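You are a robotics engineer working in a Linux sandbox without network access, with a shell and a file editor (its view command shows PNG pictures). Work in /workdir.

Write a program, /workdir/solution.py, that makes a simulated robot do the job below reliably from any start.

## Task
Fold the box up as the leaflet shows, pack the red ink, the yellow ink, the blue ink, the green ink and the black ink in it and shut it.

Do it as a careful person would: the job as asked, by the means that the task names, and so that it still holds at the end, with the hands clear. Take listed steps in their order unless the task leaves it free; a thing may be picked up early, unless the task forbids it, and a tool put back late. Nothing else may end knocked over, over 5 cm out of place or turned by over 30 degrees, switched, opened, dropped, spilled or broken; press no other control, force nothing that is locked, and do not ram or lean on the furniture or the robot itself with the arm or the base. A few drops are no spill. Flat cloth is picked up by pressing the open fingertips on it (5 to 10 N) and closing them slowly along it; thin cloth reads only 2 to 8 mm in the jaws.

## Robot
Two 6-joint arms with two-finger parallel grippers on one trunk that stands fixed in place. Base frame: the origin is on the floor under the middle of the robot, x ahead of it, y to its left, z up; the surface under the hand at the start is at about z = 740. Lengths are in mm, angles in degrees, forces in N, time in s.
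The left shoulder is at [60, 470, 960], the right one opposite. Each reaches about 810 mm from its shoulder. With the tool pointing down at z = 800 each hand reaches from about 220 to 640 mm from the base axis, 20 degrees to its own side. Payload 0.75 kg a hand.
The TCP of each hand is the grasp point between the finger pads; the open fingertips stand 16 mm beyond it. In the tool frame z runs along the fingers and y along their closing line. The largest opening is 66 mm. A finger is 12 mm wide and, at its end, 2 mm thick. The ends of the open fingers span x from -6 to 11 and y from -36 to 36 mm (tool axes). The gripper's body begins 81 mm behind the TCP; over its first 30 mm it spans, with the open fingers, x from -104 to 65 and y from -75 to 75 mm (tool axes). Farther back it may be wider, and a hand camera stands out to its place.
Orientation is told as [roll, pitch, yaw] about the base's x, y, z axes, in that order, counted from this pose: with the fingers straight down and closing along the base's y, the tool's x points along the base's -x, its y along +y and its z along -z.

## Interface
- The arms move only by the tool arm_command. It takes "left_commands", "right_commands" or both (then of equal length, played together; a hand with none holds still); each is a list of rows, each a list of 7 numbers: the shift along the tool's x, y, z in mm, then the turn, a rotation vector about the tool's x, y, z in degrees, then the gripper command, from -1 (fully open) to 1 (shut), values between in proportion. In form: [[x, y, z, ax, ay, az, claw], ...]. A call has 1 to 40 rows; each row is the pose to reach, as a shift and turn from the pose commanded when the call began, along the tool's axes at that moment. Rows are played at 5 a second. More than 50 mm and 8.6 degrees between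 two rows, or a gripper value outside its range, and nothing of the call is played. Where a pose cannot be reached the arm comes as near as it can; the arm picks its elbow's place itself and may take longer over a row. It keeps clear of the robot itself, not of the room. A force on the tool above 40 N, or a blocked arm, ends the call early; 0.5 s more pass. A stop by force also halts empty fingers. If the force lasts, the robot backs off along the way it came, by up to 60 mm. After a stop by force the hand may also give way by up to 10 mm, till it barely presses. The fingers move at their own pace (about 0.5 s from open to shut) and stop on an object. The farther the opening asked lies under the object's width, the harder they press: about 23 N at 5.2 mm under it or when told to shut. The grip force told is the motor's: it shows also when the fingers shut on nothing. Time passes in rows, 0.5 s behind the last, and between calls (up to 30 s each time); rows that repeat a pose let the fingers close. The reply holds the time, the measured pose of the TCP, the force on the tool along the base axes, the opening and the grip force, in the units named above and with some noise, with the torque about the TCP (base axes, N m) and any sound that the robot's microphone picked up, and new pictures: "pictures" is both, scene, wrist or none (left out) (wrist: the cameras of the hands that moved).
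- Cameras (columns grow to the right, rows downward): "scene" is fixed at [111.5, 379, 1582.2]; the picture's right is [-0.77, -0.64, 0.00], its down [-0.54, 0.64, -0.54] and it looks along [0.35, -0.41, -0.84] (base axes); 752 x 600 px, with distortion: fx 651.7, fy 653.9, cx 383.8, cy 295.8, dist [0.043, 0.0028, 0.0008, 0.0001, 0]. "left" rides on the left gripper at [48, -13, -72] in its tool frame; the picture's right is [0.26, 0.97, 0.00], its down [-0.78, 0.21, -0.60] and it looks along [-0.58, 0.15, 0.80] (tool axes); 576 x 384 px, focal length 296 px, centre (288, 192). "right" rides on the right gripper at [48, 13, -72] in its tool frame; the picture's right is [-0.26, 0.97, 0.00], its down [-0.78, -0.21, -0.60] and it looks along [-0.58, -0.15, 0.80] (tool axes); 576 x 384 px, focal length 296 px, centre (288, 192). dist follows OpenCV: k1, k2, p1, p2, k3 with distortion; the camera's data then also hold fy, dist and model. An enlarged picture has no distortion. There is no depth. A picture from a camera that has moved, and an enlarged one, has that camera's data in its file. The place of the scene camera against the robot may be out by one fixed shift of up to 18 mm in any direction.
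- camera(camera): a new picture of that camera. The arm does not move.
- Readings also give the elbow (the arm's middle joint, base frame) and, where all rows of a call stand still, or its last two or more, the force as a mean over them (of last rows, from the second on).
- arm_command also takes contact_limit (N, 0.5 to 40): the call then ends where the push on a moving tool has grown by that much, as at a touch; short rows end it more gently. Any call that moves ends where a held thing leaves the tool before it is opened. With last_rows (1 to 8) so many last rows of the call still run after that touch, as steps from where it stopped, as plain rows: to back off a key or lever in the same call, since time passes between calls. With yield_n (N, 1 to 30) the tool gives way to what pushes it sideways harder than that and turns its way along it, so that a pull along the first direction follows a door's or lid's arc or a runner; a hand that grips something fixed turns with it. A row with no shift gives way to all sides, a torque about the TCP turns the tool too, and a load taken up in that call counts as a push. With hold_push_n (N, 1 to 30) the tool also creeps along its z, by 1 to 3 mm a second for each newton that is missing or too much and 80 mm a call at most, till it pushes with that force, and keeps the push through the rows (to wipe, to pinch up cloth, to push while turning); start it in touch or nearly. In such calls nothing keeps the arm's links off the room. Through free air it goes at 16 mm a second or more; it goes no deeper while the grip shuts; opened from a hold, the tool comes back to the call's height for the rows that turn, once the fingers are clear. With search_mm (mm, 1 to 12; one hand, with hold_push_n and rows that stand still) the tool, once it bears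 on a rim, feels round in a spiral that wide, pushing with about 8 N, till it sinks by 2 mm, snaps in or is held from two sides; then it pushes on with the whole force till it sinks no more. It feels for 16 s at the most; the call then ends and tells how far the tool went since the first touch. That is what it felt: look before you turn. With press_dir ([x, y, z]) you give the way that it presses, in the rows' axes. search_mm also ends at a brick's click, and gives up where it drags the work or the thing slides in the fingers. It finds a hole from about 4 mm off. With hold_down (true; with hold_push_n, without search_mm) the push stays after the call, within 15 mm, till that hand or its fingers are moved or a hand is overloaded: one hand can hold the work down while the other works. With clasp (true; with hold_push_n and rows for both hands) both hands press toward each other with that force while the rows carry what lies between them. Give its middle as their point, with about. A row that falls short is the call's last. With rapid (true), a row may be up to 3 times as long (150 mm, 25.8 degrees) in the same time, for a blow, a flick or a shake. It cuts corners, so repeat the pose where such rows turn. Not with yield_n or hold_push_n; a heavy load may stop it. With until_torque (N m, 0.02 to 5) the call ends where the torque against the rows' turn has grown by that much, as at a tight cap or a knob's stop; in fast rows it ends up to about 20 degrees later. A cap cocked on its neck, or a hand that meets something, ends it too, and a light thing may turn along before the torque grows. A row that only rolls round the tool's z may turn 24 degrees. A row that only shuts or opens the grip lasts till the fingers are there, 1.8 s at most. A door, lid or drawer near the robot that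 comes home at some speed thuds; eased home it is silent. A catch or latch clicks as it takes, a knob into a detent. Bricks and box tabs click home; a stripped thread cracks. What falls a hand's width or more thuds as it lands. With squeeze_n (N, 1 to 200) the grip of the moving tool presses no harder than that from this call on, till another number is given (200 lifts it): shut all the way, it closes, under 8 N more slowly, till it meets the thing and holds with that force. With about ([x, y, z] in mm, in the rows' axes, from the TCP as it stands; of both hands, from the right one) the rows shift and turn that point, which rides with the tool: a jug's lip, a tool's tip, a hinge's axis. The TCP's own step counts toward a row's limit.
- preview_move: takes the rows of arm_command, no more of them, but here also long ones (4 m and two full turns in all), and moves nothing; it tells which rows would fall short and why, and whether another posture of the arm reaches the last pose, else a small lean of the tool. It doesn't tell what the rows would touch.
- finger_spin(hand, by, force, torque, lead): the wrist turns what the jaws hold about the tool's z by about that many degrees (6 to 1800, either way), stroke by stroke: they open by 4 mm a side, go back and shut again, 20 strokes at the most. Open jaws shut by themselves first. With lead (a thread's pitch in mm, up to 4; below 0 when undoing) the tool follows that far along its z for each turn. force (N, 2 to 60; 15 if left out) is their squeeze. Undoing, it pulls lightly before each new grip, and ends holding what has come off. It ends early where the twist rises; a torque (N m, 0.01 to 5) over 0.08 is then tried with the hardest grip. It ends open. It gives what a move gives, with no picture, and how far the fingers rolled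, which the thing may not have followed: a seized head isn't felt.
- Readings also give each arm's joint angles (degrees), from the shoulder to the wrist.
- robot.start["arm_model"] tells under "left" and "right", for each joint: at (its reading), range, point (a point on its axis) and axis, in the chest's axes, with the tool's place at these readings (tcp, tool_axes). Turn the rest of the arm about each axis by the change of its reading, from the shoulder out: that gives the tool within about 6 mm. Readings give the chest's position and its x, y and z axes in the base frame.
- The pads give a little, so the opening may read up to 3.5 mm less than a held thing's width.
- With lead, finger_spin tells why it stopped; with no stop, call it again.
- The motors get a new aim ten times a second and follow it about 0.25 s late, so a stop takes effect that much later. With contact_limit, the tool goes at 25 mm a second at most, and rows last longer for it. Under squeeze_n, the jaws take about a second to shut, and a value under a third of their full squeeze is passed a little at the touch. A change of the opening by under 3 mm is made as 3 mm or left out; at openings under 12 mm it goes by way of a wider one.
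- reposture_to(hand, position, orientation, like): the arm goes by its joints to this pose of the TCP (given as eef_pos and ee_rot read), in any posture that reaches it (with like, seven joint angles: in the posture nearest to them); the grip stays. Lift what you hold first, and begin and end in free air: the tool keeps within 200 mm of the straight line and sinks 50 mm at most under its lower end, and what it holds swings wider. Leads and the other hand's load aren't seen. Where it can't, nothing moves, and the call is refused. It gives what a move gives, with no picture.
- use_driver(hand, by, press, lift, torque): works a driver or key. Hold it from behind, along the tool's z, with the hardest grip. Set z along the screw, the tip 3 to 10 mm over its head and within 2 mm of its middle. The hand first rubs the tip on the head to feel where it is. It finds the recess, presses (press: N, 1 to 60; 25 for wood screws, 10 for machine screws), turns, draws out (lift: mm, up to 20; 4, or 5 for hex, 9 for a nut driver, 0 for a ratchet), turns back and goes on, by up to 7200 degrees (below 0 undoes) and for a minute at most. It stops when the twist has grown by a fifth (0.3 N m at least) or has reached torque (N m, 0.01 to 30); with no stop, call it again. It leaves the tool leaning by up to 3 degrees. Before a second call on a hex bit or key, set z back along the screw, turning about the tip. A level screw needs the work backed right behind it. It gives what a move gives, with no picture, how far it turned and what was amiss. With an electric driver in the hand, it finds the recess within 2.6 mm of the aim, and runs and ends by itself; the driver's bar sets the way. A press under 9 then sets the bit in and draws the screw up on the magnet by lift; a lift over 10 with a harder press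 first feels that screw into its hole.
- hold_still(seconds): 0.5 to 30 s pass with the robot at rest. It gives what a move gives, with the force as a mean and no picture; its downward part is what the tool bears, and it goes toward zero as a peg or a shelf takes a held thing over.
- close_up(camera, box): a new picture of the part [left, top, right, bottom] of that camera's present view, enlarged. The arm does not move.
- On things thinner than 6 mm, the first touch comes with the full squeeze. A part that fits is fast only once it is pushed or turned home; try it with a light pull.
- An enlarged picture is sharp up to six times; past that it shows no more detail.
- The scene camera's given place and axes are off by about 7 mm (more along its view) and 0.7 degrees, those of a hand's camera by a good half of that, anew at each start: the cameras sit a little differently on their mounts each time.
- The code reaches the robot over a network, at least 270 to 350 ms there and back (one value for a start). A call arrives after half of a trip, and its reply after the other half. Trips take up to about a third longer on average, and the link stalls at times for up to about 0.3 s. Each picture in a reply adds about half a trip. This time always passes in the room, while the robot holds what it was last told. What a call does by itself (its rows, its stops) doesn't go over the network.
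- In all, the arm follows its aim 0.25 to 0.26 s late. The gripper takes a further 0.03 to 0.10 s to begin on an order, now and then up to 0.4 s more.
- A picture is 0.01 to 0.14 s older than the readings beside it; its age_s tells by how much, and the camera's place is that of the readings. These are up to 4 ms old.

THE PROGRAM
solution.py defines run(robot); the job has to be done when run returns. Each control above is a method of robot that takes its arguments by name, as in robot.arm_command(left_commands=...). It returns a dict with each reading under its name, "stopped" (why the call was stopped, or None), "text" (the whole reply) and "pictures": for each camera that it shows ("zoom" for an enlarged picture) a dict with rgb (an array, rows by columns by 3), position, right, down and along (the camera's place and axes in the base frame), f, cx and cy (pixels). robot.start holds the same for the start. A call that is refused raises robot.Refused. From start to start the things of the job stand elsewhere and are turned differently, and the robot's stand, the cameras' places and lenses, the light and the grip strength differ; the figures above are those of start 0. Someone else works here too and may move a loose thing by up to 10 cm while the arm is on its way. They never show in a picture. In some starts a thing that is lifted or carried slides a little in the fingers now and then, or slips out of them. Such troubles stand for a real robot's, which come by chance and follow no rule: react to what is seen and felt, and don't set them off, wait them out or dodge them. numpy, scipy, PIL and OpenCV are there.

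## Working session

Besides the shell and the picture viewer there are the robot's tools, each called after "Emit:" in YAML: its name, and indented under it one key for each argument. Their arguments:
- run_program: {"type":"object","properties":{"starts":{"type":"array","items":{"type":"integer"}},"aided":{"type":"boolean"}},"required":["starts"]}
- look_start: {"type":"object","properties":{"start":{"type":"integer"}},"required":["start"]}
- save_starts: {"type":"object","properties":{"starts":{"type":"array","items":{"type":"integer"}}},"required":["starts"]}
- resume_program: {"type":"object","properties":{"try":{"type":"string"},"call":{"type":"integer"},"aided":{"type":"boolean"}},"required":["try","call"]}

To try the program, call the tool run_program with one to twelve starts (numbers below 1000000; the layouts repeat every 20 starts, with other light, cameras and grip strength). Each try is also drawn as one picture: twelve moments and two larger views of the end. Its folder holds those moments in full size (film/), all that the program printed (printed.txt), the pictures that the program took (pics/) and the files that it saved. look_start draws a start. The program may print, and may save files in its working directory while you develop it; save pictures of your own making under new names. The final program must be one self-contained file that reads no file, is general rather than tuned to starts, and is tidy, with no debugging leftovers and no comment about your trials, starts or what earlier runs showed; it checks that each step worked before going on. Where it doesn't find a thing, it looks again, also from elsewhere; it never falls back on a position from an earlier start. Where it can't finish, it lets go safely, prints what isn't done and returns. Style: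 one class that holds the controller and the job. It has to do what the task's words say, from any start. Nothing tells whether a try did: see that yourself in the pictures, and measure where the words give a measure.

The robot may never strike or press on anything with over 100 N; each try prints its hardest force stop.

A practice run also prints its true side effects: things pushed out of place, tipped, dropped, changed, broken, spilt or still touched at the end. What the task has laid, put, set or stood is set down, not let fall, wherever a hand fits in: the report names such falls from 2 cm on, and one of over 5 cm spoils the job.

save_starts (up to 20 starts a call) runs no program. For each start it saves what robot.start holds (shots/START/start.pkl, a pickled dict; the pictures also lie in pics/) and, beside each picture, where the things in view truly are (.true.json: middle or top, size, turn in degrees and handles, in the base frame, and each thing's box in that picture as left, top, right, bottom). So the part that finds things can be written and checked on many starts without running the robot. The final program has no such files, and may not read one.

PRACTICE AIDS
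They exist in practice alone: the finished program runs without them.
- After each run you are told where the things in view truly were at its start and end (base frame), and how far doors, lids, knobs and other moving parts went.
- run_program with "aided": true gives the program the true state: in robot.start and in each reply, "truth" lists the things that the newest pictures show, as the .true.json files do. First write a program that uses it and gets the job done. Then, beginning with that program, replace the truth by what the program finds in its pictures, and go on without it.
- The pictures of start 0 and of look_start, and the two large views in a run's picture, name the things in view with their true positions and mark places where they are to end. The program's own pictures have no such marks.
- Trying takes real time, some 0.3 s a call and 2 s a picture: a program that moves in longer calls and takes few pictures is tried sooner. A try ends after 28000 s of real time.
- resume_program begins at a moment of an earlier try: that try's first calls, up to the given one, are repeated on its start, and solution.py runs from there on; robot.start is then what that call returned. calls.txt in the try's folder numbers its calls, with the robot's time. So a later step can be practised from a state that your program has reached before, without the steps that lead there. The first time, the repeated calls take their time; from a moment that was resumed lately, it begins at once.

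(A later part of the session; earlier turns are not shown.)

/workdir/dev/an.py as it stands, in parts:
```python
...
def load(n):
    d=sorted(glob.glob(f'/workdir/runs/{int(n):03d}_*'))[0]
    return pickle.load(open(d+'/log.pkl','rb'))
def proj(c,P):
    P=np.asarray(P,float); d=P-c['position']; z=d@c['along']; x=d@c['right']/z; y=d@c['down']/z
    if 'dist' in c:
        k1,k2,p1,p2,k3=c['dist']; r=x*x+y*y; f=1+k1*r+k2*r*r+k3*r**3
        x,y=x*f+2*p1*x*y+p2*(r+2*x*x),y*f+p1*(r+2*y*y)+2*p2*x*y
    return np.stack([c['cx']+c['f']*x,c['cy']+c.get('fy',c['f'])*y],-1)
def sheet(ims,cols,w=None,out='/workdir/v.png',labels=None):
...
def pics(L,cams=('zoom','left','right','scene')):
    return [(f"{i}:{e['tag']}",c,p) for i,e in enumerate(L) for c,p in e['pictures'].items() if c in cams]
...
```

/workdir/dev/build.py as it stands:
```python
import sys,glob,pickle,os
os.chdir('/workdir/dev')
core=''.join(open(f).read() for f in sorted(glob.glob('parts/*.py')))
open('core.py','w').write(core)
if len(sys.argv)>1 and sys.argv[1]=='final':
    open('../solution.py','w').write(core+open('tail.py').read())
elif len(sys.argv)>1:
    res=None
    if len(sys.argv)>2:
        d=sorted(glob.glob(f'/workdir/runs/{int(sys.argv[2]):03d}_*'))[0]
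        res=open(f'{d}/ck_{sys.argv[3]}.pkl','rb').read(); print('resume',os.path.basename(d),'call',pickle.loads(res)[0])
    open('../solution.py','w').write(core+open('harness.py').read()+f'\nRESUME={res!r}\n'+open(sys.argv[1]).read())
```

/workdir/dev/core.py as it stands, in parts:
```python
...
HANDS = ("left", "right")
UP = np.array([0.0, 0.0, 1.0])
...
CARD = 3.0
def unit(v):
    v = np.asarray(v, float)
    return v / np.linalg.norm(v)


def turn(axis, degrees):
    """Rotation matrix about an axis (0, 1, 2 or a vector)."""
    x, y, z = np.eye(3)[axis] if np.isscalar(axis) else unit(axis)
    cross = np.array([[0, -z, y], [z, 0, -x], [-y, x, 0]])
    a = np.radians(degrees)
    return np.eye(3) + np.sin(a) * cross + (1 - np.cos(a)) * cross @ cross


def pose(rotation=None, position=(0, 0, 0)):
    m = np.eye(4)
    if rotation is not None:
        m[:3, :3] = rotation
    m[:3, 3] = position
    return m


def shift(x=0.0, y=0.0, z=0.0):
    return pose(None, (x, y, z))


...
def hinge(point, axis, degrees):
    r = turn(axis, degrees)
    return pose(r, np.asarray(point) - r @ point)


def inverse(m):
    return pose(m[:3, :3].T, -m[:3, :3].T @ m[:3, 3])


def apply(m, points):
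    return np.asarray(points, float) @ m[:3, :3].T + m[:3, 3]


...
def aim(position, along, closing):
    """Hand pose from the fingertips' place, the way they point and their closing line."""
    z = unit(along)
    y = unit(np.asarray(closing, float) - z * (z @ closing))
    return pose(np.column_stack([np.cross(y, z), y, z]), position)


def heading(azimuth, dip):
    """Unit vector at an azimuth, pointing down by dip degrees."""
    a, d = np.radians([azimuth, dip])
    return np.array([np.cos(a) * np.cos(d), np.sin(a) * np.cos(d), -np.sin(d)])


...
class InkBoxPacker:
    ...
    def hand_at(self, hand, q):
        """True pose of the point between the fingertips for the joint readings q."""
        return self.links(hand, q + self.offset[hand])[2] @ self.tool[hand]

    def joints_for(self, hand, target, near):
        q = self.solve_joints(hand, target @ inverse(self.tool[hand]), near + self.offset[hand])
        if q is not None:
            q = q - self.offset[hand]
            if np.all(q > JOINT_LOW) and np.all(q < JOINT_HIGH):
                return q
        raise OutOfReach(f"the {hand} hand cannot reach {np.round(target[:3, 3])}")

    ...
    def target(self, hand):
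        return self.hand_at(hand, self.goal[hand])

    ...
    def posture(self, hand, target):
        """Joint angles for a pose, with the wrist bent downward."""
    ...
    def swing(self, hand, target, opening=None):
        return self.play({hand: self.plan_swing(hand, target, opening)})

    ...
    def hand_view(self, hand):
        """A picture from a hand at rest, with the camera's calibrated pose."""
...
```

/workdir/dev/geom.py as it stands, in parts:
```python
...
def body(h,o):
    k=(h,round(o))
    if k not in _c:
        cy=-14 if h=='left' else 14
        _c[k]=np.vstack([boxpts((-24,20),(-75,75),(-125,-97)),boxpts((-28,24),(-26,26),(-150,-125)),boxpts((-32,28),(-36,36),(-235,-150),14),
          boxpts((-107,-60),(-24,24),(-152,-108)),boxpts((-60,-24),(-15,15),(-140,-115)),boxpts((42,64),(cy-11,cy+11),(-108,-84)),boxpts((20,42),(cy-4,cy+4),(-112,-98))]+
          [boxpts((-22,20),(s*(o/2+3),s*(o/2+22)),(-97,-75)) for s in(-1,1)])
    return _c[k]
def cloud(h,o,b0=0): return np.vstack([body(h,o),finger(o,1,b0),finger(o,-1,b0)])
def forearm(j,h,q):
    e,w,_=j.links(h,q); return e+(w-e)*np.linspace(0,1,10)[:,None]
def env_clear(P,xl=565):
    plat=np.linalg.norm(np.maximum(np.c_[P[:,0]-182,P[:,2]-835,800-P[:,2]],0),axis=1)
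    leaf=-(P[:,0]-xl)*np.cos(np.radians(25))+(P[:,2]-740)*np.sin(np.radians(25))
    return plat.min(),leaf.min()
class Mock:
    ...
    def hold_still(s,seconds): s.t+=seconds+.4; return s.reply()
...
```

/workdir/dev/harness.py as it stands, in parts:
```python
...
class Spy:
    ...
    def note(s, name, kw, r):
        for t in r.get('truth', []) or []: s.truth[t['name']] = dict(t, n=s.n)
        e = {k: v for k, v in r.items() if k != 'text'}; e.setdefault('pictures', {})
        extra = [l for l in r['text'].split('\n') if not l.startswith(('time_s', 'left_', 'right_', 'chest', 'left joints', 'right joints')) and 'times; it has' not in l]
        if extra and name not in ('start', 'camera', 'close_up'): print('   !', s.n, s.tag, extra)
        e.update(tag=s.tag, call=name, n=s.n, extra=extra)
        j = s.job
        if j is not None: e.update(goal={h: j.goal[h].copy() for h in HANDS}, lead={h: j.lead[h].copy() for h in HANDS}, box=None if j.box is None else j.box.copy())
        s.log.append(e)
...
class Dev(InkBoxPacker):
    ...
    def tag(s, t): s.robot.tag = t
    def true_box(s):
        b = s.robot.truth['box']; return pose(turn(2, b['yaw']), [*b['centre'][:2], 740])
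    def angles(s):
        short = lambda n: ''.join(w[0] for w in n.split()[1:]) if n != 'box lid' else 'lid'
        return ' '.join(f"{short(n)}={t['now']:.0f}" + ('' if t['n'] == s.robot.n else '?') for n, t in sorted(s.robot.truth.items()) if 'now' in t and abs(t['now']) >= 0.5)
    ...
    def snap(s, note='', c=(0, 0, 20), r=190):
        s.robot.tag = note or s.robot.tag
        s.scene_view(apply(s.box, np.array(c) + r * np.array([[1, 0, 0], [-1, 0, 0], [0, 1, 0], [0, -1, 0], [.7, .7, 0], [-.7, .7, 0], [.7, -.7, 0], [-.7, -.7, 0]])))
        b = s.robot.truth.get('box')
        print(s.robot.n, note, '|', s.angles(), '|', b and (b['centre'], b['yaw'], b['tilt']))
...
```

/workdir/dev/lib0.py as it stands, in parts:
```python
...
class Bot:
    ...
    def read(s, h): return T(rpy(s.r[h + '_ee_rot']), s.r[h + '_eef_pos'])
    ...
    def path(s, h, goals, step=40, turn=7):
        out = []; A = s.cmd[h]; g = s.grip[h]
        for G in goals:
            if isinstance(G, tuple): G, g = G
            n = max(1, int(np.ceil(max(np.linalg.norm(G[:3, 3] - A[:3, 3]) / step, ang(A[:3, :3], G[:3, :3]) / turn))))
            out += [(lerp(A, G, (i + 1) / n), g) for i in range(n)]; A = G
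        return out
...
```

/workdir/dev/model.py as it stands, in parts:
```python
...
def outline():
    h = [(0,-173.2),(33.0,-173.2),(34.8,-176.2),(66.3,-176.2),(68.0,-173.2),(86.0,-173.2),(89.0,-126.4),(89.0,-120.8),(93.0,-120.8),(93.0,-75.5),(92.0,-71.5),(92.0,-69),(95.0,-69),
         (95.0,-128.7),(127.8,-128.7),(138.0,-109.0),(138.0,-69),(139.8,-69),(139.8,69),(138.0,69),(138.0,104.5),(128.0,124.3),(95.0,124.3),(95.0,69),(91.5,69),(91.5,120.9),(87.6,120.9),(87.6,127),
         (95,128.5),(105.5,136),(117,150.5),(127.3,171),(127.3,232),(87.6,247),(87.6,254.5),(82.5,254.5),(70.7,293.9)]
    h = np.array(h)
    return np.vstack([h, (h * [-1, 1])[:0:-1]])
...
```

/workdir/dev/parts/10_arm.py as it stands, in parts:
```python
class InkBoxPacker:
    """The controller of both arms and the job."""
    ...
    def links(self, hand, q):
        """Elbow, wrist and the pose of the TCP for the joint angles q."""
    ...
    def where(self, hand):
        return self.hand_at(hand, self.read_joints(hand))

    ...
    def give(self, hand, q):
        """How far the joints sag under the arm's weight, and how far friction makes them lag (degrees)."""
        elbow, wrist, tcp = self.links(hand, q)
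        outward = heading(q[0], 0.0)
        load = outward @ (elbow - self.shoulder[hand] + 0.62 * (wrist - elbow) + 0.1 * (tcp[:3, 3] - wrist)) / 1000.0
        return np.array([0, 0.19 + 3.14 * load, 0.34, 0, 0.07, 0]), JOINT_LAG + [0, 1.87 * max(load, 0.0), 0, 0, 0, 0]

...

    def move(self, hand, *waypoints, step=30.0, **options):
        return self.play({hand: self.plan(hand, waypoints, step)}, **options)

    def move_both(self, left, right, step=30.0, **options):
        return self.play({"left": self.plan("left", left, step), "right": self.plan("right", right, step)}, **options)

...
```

```bash
cd /workdir/dev; python3 - <<'E'
s=open('harness.py').read()
s=s.replace("e.update(goal={h: j.goal[h].copy() for h in HANDS},","e.update(opening=dict(j.opening), command=dict(j.command), goal={h: j.goal[h].copy() for h in HANDS},")
open('harness.py','w').write(s)
s=open('build.py').read()
s=s.replace("""        res=open(f'{d}/ck_{sys.argv[3]}.pkl','rb').read(); print""","""        if sys.argv[3].isdigit():
            sys.path.insert(0,'.'); import core as C
            n,D,T=pickle.load(open(f'{d}/ck_end.pkl','rb')); L=pickle.load(open(d+'/log.pkl','rb')); n=int(sys.argv[3]); T={}
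            for e in L:
                if e['n']<=n:
                    for t in e.get('truth') or []: T[t['name']]=dict(t,n=e['n'])
                    if 'left_eef_pos' in e: D['reading']={k:v for k,v in e.items() if k not in('pictures','truth')}
                    if 'goal' in e: D.update({k:e[k] for k in('goal','lead','box','opening','command') if k in e}); last=e
            if 'command' not in last:
                j=C.InkBoxPacker.__new__(C.InkBoxPacker); j.__dict__.update(D)
                D['command']={h:j.links(h,j.goal[h]+j.lead[h]-j.give(h,j.goal[h])[0])[2] for h in C.HANDS}
            res=pickle.dumps((n,D,T))
        else: res=open(f'{d}/ck_{sys.argv[3]}.pkl','rb').read()
        print""")
open('build.py','w').write(s)
s=open('parts/10_arm.py').read()
s=s.replace("def move(self, hand, *waypoints, step=30.0","def move(self, hand, *waypoints, step=24.0").replace("right, step=30.0","right, step=24.0").replace("/ 34.0,","/ 28.0,")
open('parts/10_arm.py','w').write(s)
E
cat > x5.py <<'E'
def ph(s, tip, z, y, finger=0, opening=66):
    M = aim(tip, z, y); return s.box @ M @ shift(y=-finger * opening / 2)
def scoop(t, phi, psi, flip=1):
    t = unit(t); n = np.cos(np.radians(phi)) * t + np.sin(np.radians(phi)) * UP
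    z = turn(n, psi) @ (np.sin(np.radians(phi)) * t - np.cos(np.radians(phi)) * UP)
    return z, n * flip
def experiment(s):
    z, y = scoop([1, 0, 0], 25, -35); f = -1
    if aim([0,0,0], z, y)[2, 0] > 0: y = -y; f = 1
    P = lambda x, zz, yy=45: ph(s, [x, yy, zz], z, y, f)
    def sh(n):
        W = inverse(s.box) @ s.where('right') @ shift(y=f * 33); print(n, W[[0, 2], 3], (s.box[:3, :3].T @ s.reading['right_force'])[[0, 2]], s.angles())
    s.tag('lift')
    arc = lambda a, r=38: P(-86.5 - r * np.cos(np.radians(a)), 3 + r * np.sin(np.radians(a)))
    z, y = scoop([1, 0, 0], 15, -35); y = -f * y
    def back():
        s.move('right', *[arc(a, 36) for a in (140, 120, 100, 80)], P(-130, 36), step=10); sh('back')
    back()
    s.reading = s.robot.hold_still(seconds=8); sh('later')
    s.move('right', *[arc(a, 34) for a in range(80, 151, 10)], step=10); sh('again')
    s.reading = s.robot.hold_still(seconds=15); sh('held 15')
    back()
    s.move('right', *[arc(a, 34) for a in range(80, 161, 10)], step=10); sh('160')
    s.move('right', arc(180, 34), step=6); sh('180')
    s.move('right', P(-48, -10), step=6); sh('more')
    s.move('right', P(-44, -22), step=6); sh('more')
    back()
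    s.reading = s.robot.hold_still(seconds=5); sh('later')
    s.snap('released')
E
python3 build.py x5.py 12 70; python3 geom.py; grep -n . ../runs/012_start11/calls.txt | tail -4
```

```text
resume 012_start11 call 70
68:68 161.8 s arm_command
69:69 164.2 s arm_command
70:70 169.3 s arm_command
71:71 171.7 s arm_commandTraceback (most recent call last):
  File "/workdir/dev/geom.py", line 79, in <module>
    if __name__=='__main__': dry(float(sys.argv[1]) if len(sys.argv)>1 else 585)
                             ~~~^^^^^^^^^^^^^^^^^^^^^^^^^^^^^^^^^^^^^^^^^^^^^^^^
  File "/workdir/dev/geom.py", line 54, in dry
    m=Mock(j,dict(j.reading,pictures={})); spy=ns['Spy'](m,n); spy.truth=truth; j.robot=spy; spy.job=j
                                               ~~~~~~~~~^^^^^
  File "<string>", line 469, in __init__
  File "<string>", line 473, in note
KeyError: 'text'
```

```bash
cd /workdir/dev; sed -i "s/m=Mock(j,dict(j.reading,pictures={}))/m=Mock(j,dict(j.reading,pictures={},text=''))/" geom.py; python3 geom.py
```

```text
lift rlow=18
time 50
```

Emit:
resume_program:
  try: "012_start11"
  call: 70
  aided: true

```text
start 11: the program ran to its end; ended at 221 s after 12 calls; force stops 0; side effects: inkbox is still touched; picture: runs/013_start11/film.png
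truly, at the start (base frame, mm): box middle [357.0, -140.0, 741.0], turned -172.0 degrees; red ink middle [418.0, 112.0, 750.0], turned 122.0 degrees; box inside top [357.0, -141.0, 743.0], turned -172.0 degrees; yellow ink middle [327.0, 200.0, 750.0], turned 66.0 degrees; blue ink middle [513.0, 68.0, 750.0], turned 91.0 degrees; green ink middle [403.0, 196.0, 750.0], turned -58.0 degrees; box front wall middle [343.0, -45.0, 741.0], turned to -0.0 degrees (shut 90.0, open 0.0); box wall top middle [339.0, -18.0, 741.0], turned to -0.0 degrees (shut 90.0, open 0.0); box inner wall middle [335.0, 9.0, 741.0], turned to 0.0 degrees (shut 90.0, open 0.0); box right front ear middle [229.0, -59.0, 741.0], turned to -0.0 degrees (shut 90.0, open 0.0); box right side middle [242.0, -156.0, 741.0], turned to 0.0 degrees (shut 90.0, open 0.0); box left front ear middle [457.0, -27.0, 741.0], turned to -0.0 degrees (shut 90.0, open 0.0); box left side middle [471.0, -123.0, 741.0], turned to 0.0 degrees (shut 90.0, open 0.0); box back wall middle [370.0, -234.0, 741.0], turned to -0.0 degrees (shut 90.0, open 0.0); box right back ear middle [256.0, -250.0, 741.0], turned to 0.0 degrees (shut 90.0, open 0.0); box left back ear middle [484.0, -218.0, 741.0], turned to 0.0 degrees (shut 90.0, open 0.0)
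truly, at the end (base frame, mm): box middle [351.0, -142.0, 741.0], turned -174.0 degrees; red ink middle [418.0, 112.0, 750.0], turned 122.0 degrees; box inside top [351.0, -144.0, 743.0], turned -174.0 degrees; yellow ink middle [327.0, 200.0, 750.0], turned 66.0 degrees; blue ink middle [513.0, 68.0, 750.0], turned 91.0 degrees; green ink middle [403.0, 196.0, 750.0], turned -58.0 degrees; black ink middle [572.0, 154.0, 750.0], turned 37.0 degrees; box front wall middle [341.0, -47.0, 742.0], turned to 0.0 degrees (shut 90.0, open 0.0); box left back ear middle [459.0, -226.0, 765.0], turned to -11.5 degrees (shut 90.0, open 0.0); box left side middle [444.0, -132.0, 766.0], turned to 85.6 degrees (shut 90.0, open 0.0); box wall top middle [338.0, -19.0, 742.0], turned to -0.0 degrees (shut 90.0, open 0.0); box right front ear middle [226.0, -57.0, 742.0], turned to 0.0 degrees (shut 90.0, open 0.0); box inner wall middle [335.0, 7.0, 742.0], turned to -0.0 degrees (shut 90.0, open 0.0); box right side middle [236.0, -154.0, 742.0], turned to 0.1 degrees (shut 90.0, open 0.0); box back wall middle [361.0, -237.0, 741.0], turned to 0.0 degrees (shut 90.0, open 0.0); box left front ear middle [440.0, -35.0, 765.0], turned to -11.5 degrees (shut 90.0, open 0.0)
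truly, parts that move: box front wall turns from 90 (shut) to 0 (open) degrees: -0 at the start, -0 to -0 on the way, 0 at the end; box wall top turns from 90 (shut) to 0 (open) degrees: -0 at the start, -0 to -0 on the way, -0 at the end; box inner wall turns from 90 (shut) to 0 (open) degrees: 0 at the start, 0 to 0 on the way, -0 at the end; box right front ear turns from 90 (shut) to 0 (open) degrees: -0 at the start, -0 to -0 on the way, 0 at the end; box right side turns from 90 (shut) to 0 (open) degrees: 0 at the start, 0 to 0.1 on the way, 0.1 at the end; box left front ear turns from 90 (shut) to 0 (open) degrees: -0 at the start, -28.2 to -0 on the way, -11.5 at the end; box left side turns from 90 (shut) to 0 (open) degrees: 0 at the start, 0 to 147.1 on the way, 85.6 at the end; box back wall turns from 90 (shut) to 0 (open) degrees: -0 at the start, -0 to 0.2 on the way, 0 at the end
back [-128.2   34.8] [10.6  2.1] lbe=-1 lfe=-1 ls=70
later [-129.7   35. ] [6.2 2.2] lbe=-1 lfe=-1 ls=70
again [-63.9  29.6] [-6.9  4.9] lbe=-1 lfe=-1 ls=135
held 15 [-63.6  29.4] [-3.2  4. ] lbe=-2 lfe=-3 ls=136
back [-129.2   34.8] [11.3  2.2] lbe=-1 lfe=-1 ls=81
160 [-65.3  26.8] [-4.4 12.9] lbe=-4 lfe=-4 ls=137
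180 [-67.3  22.6] [ 1.2 21.8] lbe=-12 lfe=-12 ls=141
more [-69.4  19.6] [-2.7 28. ] lbe=-21 lfe=-21 ls=144
more [-70.7  17.4] [-0.7 37. ] lbe=-28 lfe=-28 ls=147
back [-128.5   35.3] [10.  3.] lbe=-12 lfe=-12 ls=86
later [-130.    35.1] [7.7 2.7] lbe=-12 lfe=-12 ls=86
82 released | lbe=-12 lfe=-12 ls=86 | ([351.0, -142.0, 741.0], -174.0, 0)
CK end 82 t 220.2
```

```bash
cd /workdir/dev; cat > top.py <<'E'
import pickle,json
from an import *
ims=[]
for n in range(20):
    st=pickle.load(open(f'/workdir/shots/{n}/start.pkl','rb')); c=st['pictures']['scene']
    c={k:(np.array(v) if isinstance(v,(list,tuple)) else v) for k,v in c.items()}
    X,Y=np.meshgrid(np.arange(740,140,-2.5),np.arange(420,-560,-2.5),indexing='ij')
    uv=proj(c,np.stack([X,Y,0*X+740],-1)).astype(np.float32)
    im=cv2.remap(c['rgb'],uv[...,0],uv[...,1],cv2.INTER_LINEAR)
    for y in (0,200): cv2.line(im,(int((420-y)/2.5),0),(int((420-y)/2.5),300),(255,255,255),1)
    for x in (200,400,600): cv2.line(im,(0,int((740-x)/2.5)),(400,int((740-x)/2.5)),(255,255,255),1)
    T={}
    for cam in('scene','left','right'):
        t=json.load(open(f'/workdir/shots/{n}/pics/000_{cam}.true.json'))
        for o in (t if isinstance(t,list) else t.get('things',t.get('truth'))): T[o['name']]=o
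    for k,o in T.items():
        if k.endswith(' ink'): cv2.circle(im,(int((420-o['centre'][1])/2.5),int((740-o['centre'][0])/2.5)),9,(255,0,255),1)
    ims.append(im)
sheet(ims,4,labels=range(20))
E
python3 top.py
```

```text
(no output)
```

View /workdir/v.png

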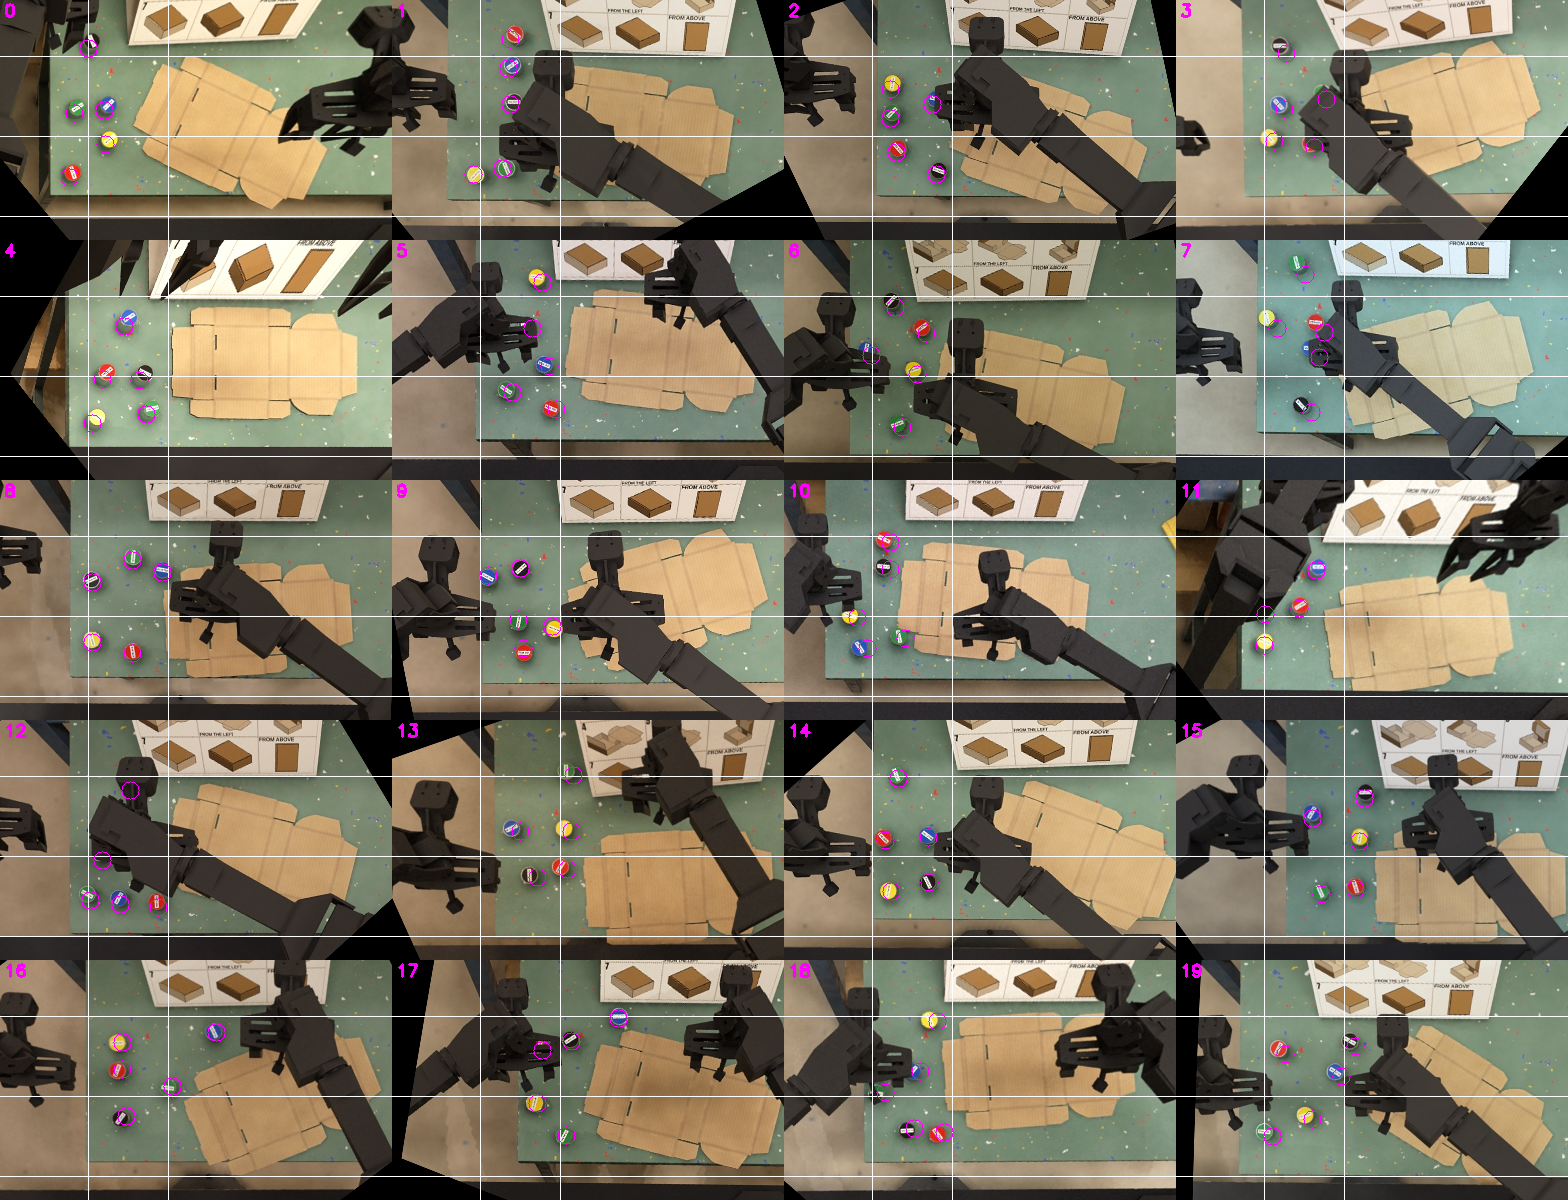

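```bash
cd /workdir/dev; cat > x5.py <<'E'
def experiment(s):
    s.box = s.true_box() @ shift(-1.5, -1.5, 0)
    P = lambda x, y, z: s.box @ aim([x, y, z], heading(205, 72), heading(115, 0))
    if (P(0,0,0)[:3, 0] @ UP) > 0: P = lambda x, y, z: s.box @ aim([x, y, z], heading(205, 72), heading(-65, 0))
    def sh(n):
        W = inverse(s.box) @ s.where('right'); print(n, W[:3, 3], (s.box[:3, :3].T @ s.reading['right_force']), s.angles())
    s.tag('ear')
    s.move('right', s.target('right') @ shift(z=-0.1), shift(z=50) @ s.target('right'))
    s.swing('right', P(-110, 118, 90), 0)
    def arc(b, r=46, z=26):
        b = np.radians(b); return P(-93.5 + r * np.sin(b), 68 + r * np.cos(b), z)
    s.move('right', arc(-25), step=12); sh('down'); s.hand_view('right')
    s.move('right', *[arc(b) for b in range(-10, 81, 10)], step=10); sh(80)
    def cyc(top, t):
        s.move('right', *[arc(b) for b in range(70, top + 1, 10)], step=10); sh(top)
        if t: s.reading = s.robot.hold_still(seconds=t)
        s.move('right', *[arc(b) for b in range(top - 20, 29, -20)], step=14); sh('back%d' % t)
    cyc(120, 0); cyc(120, 5); cyc(120, 10); cyc(120, 30); cyc(160, 0)
    s.snap('released')
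E
python3 build.py x5.py 13 75; python3 geom.py; grep -n . ../runs/013_start11/calls.txt | tail -12 | head -6; ../pr 13 | head -6
```

```text
resume 013_start11 call 75
ear hands=6
time 83
71:71 172.5 s arm_command
72:72 181.3 s hold_still
73:73 184.3 s arm_command
74:74 200.1 s hold_still
75:75 203.2 s arm_command
76:76 206.4 s arm_command
back [-128.2   34.8] [10.6  2.1] lbe=-1 lfe=-1 ls=70
later [-129.7   35. ] [6.2 2.2] lbe=-1 lfe=-1 ls=70
again [-63.9  29.6] [-6.9  4.9] lbe=-1 lfe=-1 ls=135
held 15 [-63.6  29.4] [-3.2  4. ] lbe=-2 lfe=-3 ls=136
back [-129.2   34.8] [11.3  2.2] lbe=-1 lfe=-1 ls=81
160 [-65.3  26.8] [-4.4 12.9] lbe=-4 lfe=-4 ls=137
```

```bash
cd /workdir/dev; sed -i "s/heading(205, 72), heading(115, 0)/heading(235, 65), heading(145, 0)/; s/heading(205, 72), heading(-65, 0)/heading(235, 65), heading(-35, 0)/" x5.py; python3 build.py x5.py 13 75; python3 geom.py
```

```text
resume 013_start11 call 75
ear rq5=19 hands=28
time 82
```

Emit:
resume_program:
  try: "013_start11"
  call: 75
  aided: true

```text
start 11: the program ran to its end; ended at 288 s after 20 calls; force stops 0; side effects: inkbox is still touched; picture: runs/014_start11/film.png
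truly, at the start (base frame, mm): box middle [357.0, -140.0, 741.0], turned -172.0 degrees; red ink middle [418.0, 112.0, 750.0], turned 122.0 degrees; box inside top [357.0, -141.0, 743.0], turned -172.0 degrees; yellow ink middle [327.0, 200.0, 750.0], turned 66.0 degrees; blue ink middle [513.0, 68.0, 750.0], turned 91.0 degrees; green ink middle [403.0, 196.0, 750.0], turned -58.0 degrees; box front wall middle [343.0, -45.0, 741.0], turned to -0.0 degrees (shut 90.0, open 0.0); box wall top middle [339.0, -18.0, 741.0], turned to -0.0 degrees (shut 90.0, open 0.0); box inner wall middle [335.0, 9.0, 741.0], turned to 0.0 degrees (shut 90.0, open 0.0); box right front ear middle [229.0, -59.0, 741.0], turned to -0.0 degrees (shut 90.0, open 0.0); box right side middle [242.0, -156.0, 741.0], turned to 0.0 degrees (shut 90.0, open 0.0); box left front ear middle [457.0, -27.0, 741.0], turned to -0.0 degrees (shut 90.0, open 0.0); box left side middle [471.0, -123.0, 741.0], turned to 0.0 degrees (shut 90.0, open 0.0); box back wall middle [370.0, -234.0, 741.0], turned to -0.0 degrees (shut 90.0, open 0.0); box right back ear middle [256.0, -250.0, 741.0], turned to 0.0 degrees (shut 90.0, open 0.0); box left back ear middle [484.0, -218.0, 741.0], turned to 0.0 degrees (shut 90.0, open 0.0)
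truly, at the end (base frame, mm): box middle [352.0, -141.0, 741.0], turned -174.0 degrees; red ink middle [418.0, 112.0, 750.0], turned 122.0 degrees; box inside top [352.0, -143.0, 743.0], turned -174.0 degrees; yellow ink middle [327.0, 200.0, 750.0], turned 66.0 degrees; blue ink middle [513.0, 68.0, 750.0], turned 91.0 degrees; green ink middle [403.0, 196.0, 750.0], turned -58.0 degrees; black ink middle [572.0, 154.0, 750.0], turned 37.0 degrees; box left back ear middle [433.0, -204.0, 773.0], turned to 83.0 degrees (shut 90.0, open 0.0); box front wall middle [341.0, -46.0, 742.0], turned to 0.9 degrees (shut 90.0, open 0.0); box back wall middle [363.0, -236.0, 741.0], turned to 0.0 degrees (shut 90.0, open 0.0); box wall top middle [338.0, -19.0, 742.0], turned to -0.0 degrees (shut 90.0, open 0.0); box left lid wing middle [478.0, -317.0, 742.0], turned to 0.1 degrees (shut 90.0, open 0.0); box right front ear middle [226.0, -57.0, 742.0], turned to 1.3 degrees (shut 90.0, open 0.0); box inner wall middle [335.0, 8.0, 743.0], turned to -0.0 degrees (shut 90.0, open 0.0); box right side middle [237.0, -154.0, 742.0], turned to 0.1 degrees (shut 90.0, open 0.0); box lid middle [373.0, -326.0, 742.0], turned to -0.0 degrees (shut 90.0, open 0.0)
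truly, parts that move: box front wall turns from 90 (shut) to 0 (open) degrees: -0 at the start, -0 to 1 on the way, 0.9 at the end; box wall top turns from 90 (shut) to 0 (open) degrees: -0 at the start, -0 to -0 on the way, -0 at the end; box inner wall turns from 90 (shut) to 0 (open) degrees: 0 at the start, 0 to 0 on the way, -0 at the end; box right front ear turns from 90 (shut) to 0 (open) degrees: -0 at the start, -0 to 1.4 on the way, 1.3 at the end; box right side turns from 90 (shut) to 0 (open) degrees: 0 at the start, 0 to 0.1 on the way, 0.1 at the end; box left front ear turns from 90 (shut) to 0 (open) degrees: -0 at the start, -2.6 to -0 on the way, -1.1 at the end; box left side turns from 90 (shut) to 0 (open) degrees: 0 at the start, 0 to 135.7 on the way, 71.6 at the end; box back wall turns from 90 (shut) to 0 (open) degrees: -0 at the start, -0 to 0.1 on the way, 0 at the end
down [-118.9  111.4   33.4] [3.7 4.  9.5] lbe=-5 lfe=-1? ls=74
80 [-56.5  76.7  35.8] [3.  2.7 1.3] fw=1 lbe=85 lfe=-1 ls=92 rfe=1
120 [-53.4  45.5  26.4] [6.8 4.8 2.2] fw=1 lbe=124 lfe=-1 ls=77 rfe=1
back0 [-64.4 102.9  27. ] [6.6 2.2 2.3] fw=1 lbe=63 lfe=-1? ls=77? rfe=1
120 [-53.4  45.7  25.6] [7.2 4.1 2.6] fw=1 lbe=123 lfe=-1 ls=74 rfe=1
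back5 [-64.6 102.4  28. ] [7.2 1.4 2.2] fw=1 lbe=72 lfe=-1? ls=74? rfe=1
120 [-53.3  46.1  25.5] [7.2 4.  2.5] fw=1 lbe=123 lfe=-1 ls=74 rfe=1
back10 [-64.5 102.7  28.1] [6.1 1.7 3.4] fw=1 lbe=74 lfe=-1? ls=74? rfe=1
120 [-53.7  46.3  26.1] [7.4 4.7 3.3] fw=1 lbe=122 lfe=-1 ls=72 rfe=1
back30 [-64.  102.1  27.8] [7.4 2.1 2.4] fw=1 lbe=74 lfe=-1? ls=72? rfe=1
160 [-76.7  25.4  25.9] [7.5 3.7 3.3] fw=1 lbe=158 lfe=-1 ls=72 rfe=1
back0 [-64.3 102.4  27.7] [6.7 1.3 3.2] fw=1 lbe=83 lfe=-1? ls=72? rfe=1
95 released | fw=1 lbe=83 lfe=-1? ls=72? rfe=1 | ([352.0, -141.0, 741.0], -174.0, 0)
CK end 95 t 287.4
```

```bash
cd /workdir/dev; python3 - <<'E'
from an import *
P=pics(load(14))+pics(load(13))
print([(t,c,p['rgb'].shape) for t,c,p in P])
P=[p for p in P if p[1] in('zoom','right')]
sheet([p['rgb'] for _,_,p in P[-4:]],2,640,labels=[t for t,_,_ in P[-4:]])
E
```

```text
[('5:ear', 'right', (384, 576, 3)), ('20:released', 'zoom', (599, 752, 3)), ('12:released', 'zoom', (599, 752, 3))]
```

View /workdir/v.png

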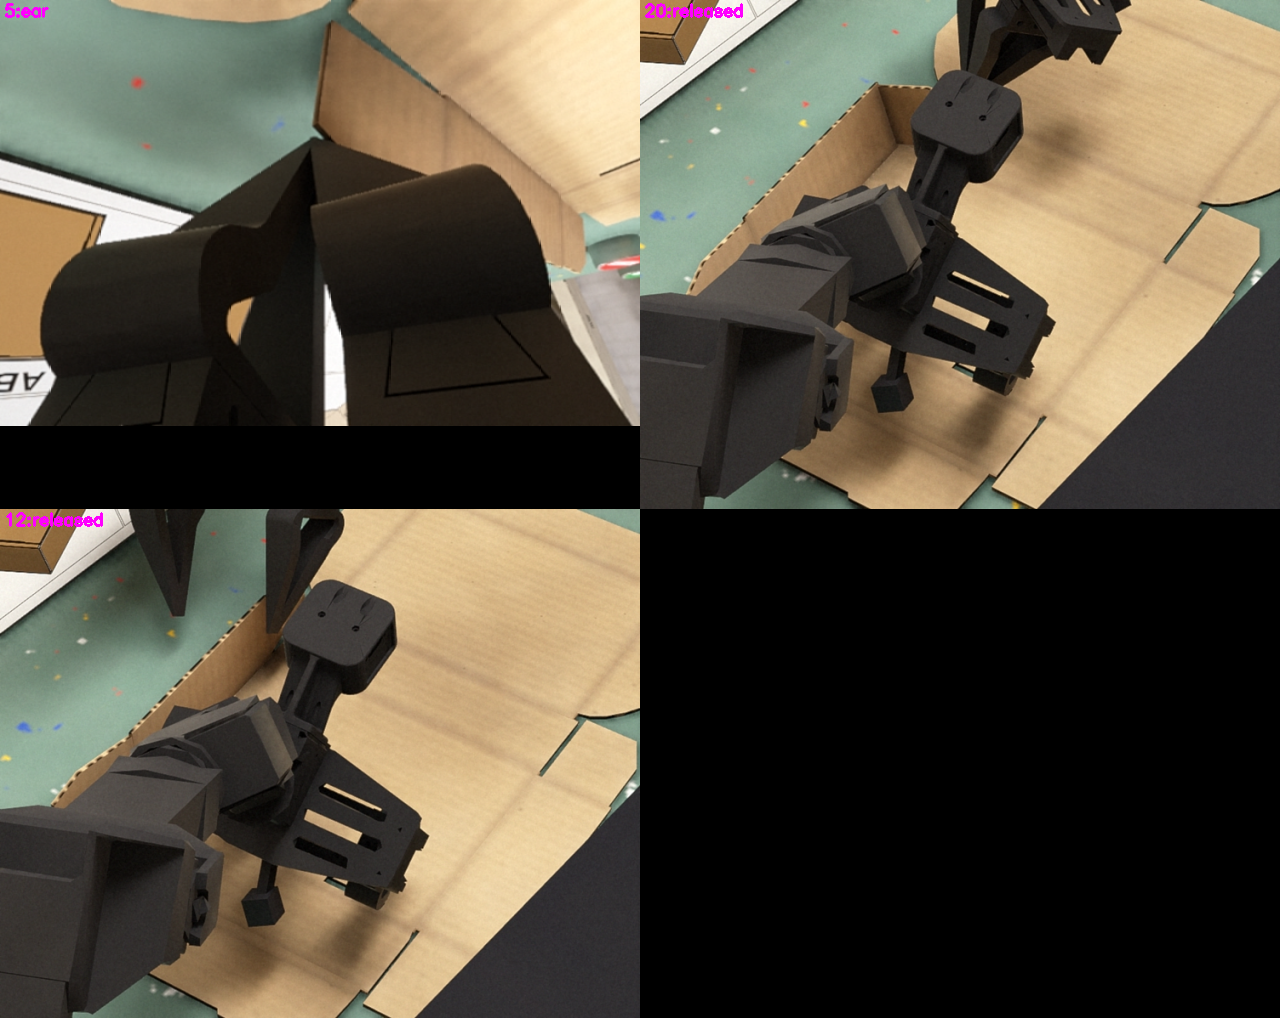

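```bash
cd /workdir/dev; cat >> parts/05_blank.py <<'E'


def mirrored(half):
    return np.vstack([half, (np.array(half) * [-1, 1])[::-1]])


def side_panels(name, s):
    flip = lambda points: (np.array(points, float) * [s, 1])[::s]
    return {
        f"{name} side": ("floor", (91.5 * s, 0), (s, 0), flip([(91.5, -69), (139.8, -69), (139.8, 69), (91.5, 69)])),
        f"{name} front ear": (f"{name} side", (116 * s, -68), (0, -1), flip([(95, -68), (95, -128.7), (127.8, -128.7), (138, -109), (138, -68)])),
        f"{name} back ear": (f"{name} side", (116 * s, 68), (0, 1), flip([(95, 68), (138, 68), (138, 104.5), (128, 124.3), (95, 124.3)])),
        f"{name} wing": ("lid", (86.7 * s, 200), (s, 0), flip([(86.7, 127), (95, 128.5), (105.5, 136), (117, 150.5), (127.3, 171), (127.3, 232), (86.7, 247)])),
    }


# Each panel: its parent, a point on its crease, the way it extends from there, and its outline.
PANELS = {
    "floor": (None, (0, 0), (1, 0), mirrored([(91.5, -71.5), (91.5, 71.5)])),
    "front wall": ("floor", (0, -71.5), (0, -1), mirrored([(93, -119.6), (93, -71.5)])),
    "wall top": ("front wall", (0, -119.6), (0, -1), mirrored([(89, -126.4), (89, -119.6)])),
    "inner wall": ("wall top", (0, -126.4), (0, -1), mirrored([(33, -173.2), (34.8, -176.2), (66.3, -176.2), (68, -173.2), (86, -173.2), (89, -126.4)])),
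    "back wall": ("floor", (0, 71.5), (0, 1), mirrored([(91.5, 71.5), (91.5, 119.5)])),
    "lid": ("back wall", (0, 119.5), (0, 1), mirrored([(86.7, 119.5), (86.7, 253)])),
    "flap": ("lid", (0, 253), (0, 1), mirrored([(82.9, 253), (70.7, 293.9)])),
    **side_panels("near", 1), **side_panels("far", -1)}


def panel_poses(angles):
    """Where each panel lies in the box's frame, for the creases' angles (0 where none is given)."""
    poses = {"floor": np.eye(4)}
    for name, (parent, point, way, _) in PANELS.items():
        if parent:
            poses[name] = poses[parent] @ hinge([*point, CARD / 2], np.cross([*way, 0], UP), angles.get(name, 0.0))
    return poses
E
python3 build.py; cat > opt.py <<'E'
import pickle,itertools
from geom import *
np.set_printoptions(precision=0,suppress=True,linewidth=200)
class R: start=pickle.load(open('/workdir/shots/11/start.pkl','rb'))
J=InkBoxPacker(R)
def panel_cloud(angles,skip=()):
    P=[]
    for n,M in panel_poses(angles).items():
        if n in skip: continue
        poly=PANELS[n][3].astype(np.float32); lo,hi=poly.min(0),poly.max(0)
        g=np.stack(np.meshgrid(*[np.linspace(a,b,int((b-a)/6)+2) for a,b in zip(lo,hi)]),-1).reshape(-1,2)
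        g=g[[cv2.pointPolygonTest(poly,(float(x),float(y)),True)>-.5 for x,y in g]]
        P.append(apply(M,np.c_[g,0*g[:,0]+1.5]))
    return np.vstack(P)
def arm_cloud(h,q,o,b0=0):
    M=J.hand_at(h,q); e,w,_=J.links(h,q); a=unit(w-e); u=unit(np.cross(a,UP)); v=np.cross(a,u)
    ring=np.array([np.cos(t)*u+np.sin(t)*v for t in np.arange(0,6.28,.78)])*36
    return np.vstack([apply(M,cloud(h,o,b0)),(forearm(J,h,q)[:,None]+ring).reshape(-1,3)])
def B(x,y,yaw=180): return pose(turn(2,yaw),[x,y,740])
def margins(h,box,path,other=None,panels=None,xl=560,b0=35):
    m=dict(reach=99,q5=99,roll=99,plat=99,leaf=99,hand=99,box=99,low=99); q=None
    for i,(M,o) in enumerate(path):
        try: q=J.posture(h,box@M) if q is None else J.joints_for(h,box@M,q)
        except OutOfReach: return None
        C=arm_cloud(h,q,o,b0); p,l=env_clear(C,xl)
        v=dict(reach=(69-q[1])*4,q5=min(abs(q[4])-8,120-q[4])*1.5,roll=(171-max(abs(q[3]),abs(q[5]))),plat=p,leaf=l,low=apply(box@M,body(h,o))[:,2].min()-743)
        if other is not None: v['hand']=other.query(C,distance_upper_bound=99)[0].min()-5
        if panels is not None: v['box']=panels.query(apply(inverse(box),C),distance_upper_bound=99)[0].min()*2
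        for k in v: m[k]=min(m[k],v[k])
    return m
def search(f,grid,n=5,cap=30):
    out=[]
    for p in itertools.product(*grid):
        ms=[]
        for m in f(*p):
            if m is None: break
            ms.append(m)
        else:
            m={k:min(x[k] for x in ms) for k in ms[0]}
            out.append((min(min(m.values()),cap)+.02*sum(min(v,40) for v in m.values()),p,m))
    for s,p,m in sorted(out,key=lambda t:-t[0])[:n]: print('  ',p,' '.join(f'{k}={v:.0f}' for k,v in m.items() if v<45))
    if not out: print('   none')
def facing(az,dip,roll=0):
    return aim([0,0,0],heading(az,dip),heading(az+90,0))@pose(turn(2,roll))
def scoop(way,phi,psi,flip,chi=0):
    t=-turn(2,chi)@np.array([*way,0.]); n=np.cos(np.radians(phi))*t+np.sin(np.radians(phi))*UP
    z=turn(n,psi)@(np.sin(np.radians(phi))*t-np.cos(np.radians(phi))*UP)
    return aim([0,0,0],z,n*flip)@shift(y=33*flip)
def tree(h,box,M,o): return cKDTree(arm_cloud(h,J.posture(h,box@M),o))
E
cat > o1.py <<'E'
from opt import *
print('holder floor')
def f(az,dip,y):
    for x0,y0 in((360,-185),(410,-185),(410,-120)): yield margins('left',B(x0,y0),[(shift(0,y,3)@facing(az,dip),66)])
search(f,[(80,90,100,110,120,135,150),(40,45,50,55),(-45,)],8)
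for s,x0 in((-1,360),(1,410)):
  for phi in (10,20,30):
    print('side',s,'phi',phi)
    T={y0:tree('left',B(x0,y0),shift(-s*10,-45,3)@facing(95,45),66) for y0 in(-185,-120)}
    def f(phi,psi,flip,y):
        for y0 in T:
            yield margins('right',B(x0,y0),[(shift(s*x,y,z)@scoop((s,0),phi,psi,flip),66) for x,z in((155,4),(155,60),(125,5),(91,36),(62,22))],T[y0])
    search(f,[(phi,),range(-45,46,15),(1,-1),(20,45)],3)
E
python3 o1.py
```

```text
holder floor
   (100, 45, -45) reach=17 q5=17 low=14
   (110, 50, -45) reach=18 q5=14 low=23
   (135, 50, -45) reach=14 q5=13 low=23
   (100, 50, -45) reach=9 q5=26 low=23
   (120, 55, -45) reach=9 q5=20 low=32
   (135, 45, -45) reach=22 q5=6 low=14
   (120, 50, -45) reach=21 q5=6 low=23
   (110, 55, -45) reach=6 q5=24 low=32
side -1 phi 10
   (10, 0, -1, 45) leaf=27
   (10, 0, -1, 20) roll=43 leaf=27 hand=37
   (10, -15, -1, 20) leaf=25
side -1 phi 20
   (20, 0, -1, 45) reach=23 q5=34 leaf=9
   (20, -15, 1, 45) leaf=8 hand=40
   (20, 0, 1, 45) reach=20 q5=33 leaf=9 hand=28
side -1 phi 30
   (30, -45, 1, 45) leaf=-9 low=24
   (30, -45, 1, 20) reach=41 leaf=-9 low=24
   (30, -45, -1, 45) leaf=-8 low=6
side 1 phi 10Traceback (most recent call last):
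  File "/workdir/dev/o1.py", line 9, in <module>
    T={y0:tree('left',B(x0,y0),shift(-s*10,-45,3)@facing(95,45),66) for y0 in(-185,-120)}
          ~~~~^^^^^^^^^^^^^^^^^^^^^^^^^^^^^^^^^^^^^^^^^^^^^^^^^^^^^
  File "/workdir/dev/opt.py", line 49, in tree
    def tree(h,box,M,o): return cKDTree(arm_cloud(h,J.posture(h,box@M),o))
                                                    ~~~~~~~~~^^^^^^^^^
  File "/workdir/dev/core.py", line 327, in posture
    return self.joints_for(hand, target, q)
           ~~~~~~~~~~~~~~~^^^^^^^^^^^^^^^^^
  File "/workdir/dev/core.py", line 232, in joints_for
    raise OutOfReach(f"the {hand} hand cannot reach {np.round(target[:3, 3])}")
core.OutOfReach: the left hand cannot reach [ 420. -140.  743.]
```

```bash
cd /workdir/dev; cat > o1.py <<'E'
from opt import *
Y=(-185,-120)
print('left holder floor')
def f(az,dip,y):
    for y0 in Y: yield margins('left',B(360,y0),[(shift(15,y,3)@facing(az,dip),66)])
search(f,[(80,90,100,110,120),(45,50,55,60),(-45,)],3)
print('left holder inner')
def f(az,dip,y):
    for y0 in Y: yield margins('left',B(360,y0),[(shift(0,y,3)@facing(az,dip),66)])
search(f,[(80,90,100,110,120),(45,50,55,60),(-150,)],3)
print('right holder floor')
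def f(az,dip,y):
    for y0 in Y:
        for x0 in(340,410): yield margins('right',B(x0,y0),[(shift(-15,y,3)@facing(az,dip),66)])
search(f,[(230,250,270,290),(45,50,55,60),(45,)],4)
for phi in (10,15,20):
    print('near side by left phi',phi)
    T={y0:tree('right',B(415,y0),shift(-20,45,3)@facing(260,55),66) for y0 in Y}
    def f(phi,psi,flip,y,chi):
        for y0 in T:
            yield margins('left',B(415,y0),[(shift(x,y,z)@scoop((1,0),phi,psi,flip,chi),66) for x,z in((155,4),(155,60),(125,5),(91,36),(62,22))],T[y0])
    search(f,[(phi,),range(-45,46,15),(1,-1),(-40,),(0,)],2)
Ang={'near side':80,'far side':80}
PC=cKDTree(panel_cloud(Ang,skip=[n for n in PANELS if 'ear' in n.split()[-1]]))
T={y0:tree('left',B(360,y0),shift(0,-150,3)@facing(95,50),66) for y0 in Y}
for s in(-1,1):
  for e in(-1,1):
    print('ear',s,e)
    pts=[(s*125,e*112,80),(s*125,e*112,24)]+[(s*(95-46*np.sin(b)),e*(68+46*np.cos(b)),24) for b in np.radians([0,50,100,150])]
    def f(az,dip,roll):
        for y0 in Y: yield margins('right',B(360,y0),[(shift(*p)@facing(az,dip,roll),0) for p in pts],T[y0],PC)
    search(f,[(180,225,270,315),(65,80),range(-180,180,45)],3)
E
python3 o1.py
```

```text
left holder floor
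   (90, 55, -45) reach=27 q5=32 low=32
   (100, 60, -45) reach=25 q5=30 low=41
   (110, 60, -45) reach=29 q5=25 low=41
left holder inner
   (80, 60, -150) q5=41 low=41
   (80, 55, -150) q5=40 low=32
   (90, 60, -150) q5=30 low=41
right holder floor
   (290, 60, 45) roll=43 low=41
   (290, 55, 45) roll=36 low=32
   (270, 55, 45) q5=33 roll=34 low=32
   (270, 60, 45) q5=29 low=41
near side by left phi 10
   (10, -30, -1, -40, 0) reach=18 q5=16 roll=18 plat=19 low=42
   (10, -30, 1, -40, 0) reach=14 q5=17 plat=19 hand=36 low=43
near side by left phi 15
   (15, -30, 1, -40, 0) reach=25 q5=12 plat=10 low=42
   (15, -30, -1, -40, 0) reach=28 q5=11 roll=11 plat=10 low=42
near side by left phi 20
   (20, -30, 1, -40, 0) reach=34 q5=9 plat=0 low=42
   (20, -45, -1, -40, 0) q5=-9 roll=12 plat=3 low=5
ear -1 -1
   (270, 65, -180) q5=41 leaf=43 hand=43 box=23
   (225, 80, 135) reach=21 roll=29 hand=19 box=41
   (270, 65, 90) reach=44 q5=41 leaf=18 hand=19 box=22
ear -1 1
   (180, 80, 0) q5=36 box=44
   (180, 80, -90) q5=36
   (180, 80, -45) q5=36 box=38
ear 1 -1
   (225, 80, -135) q5=29 plat=14 hand=22 box=20
   (315, 65, -135) roll=40 plat=33 hand=11 box=27
   (225, 80, -45) q5=30 plat=13 hand=11 box=22
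ear 1 1
   (315, 65, 45) plat=35
   (315, 65, -135) plat=33
   (315, 65, 135) plat=30
```

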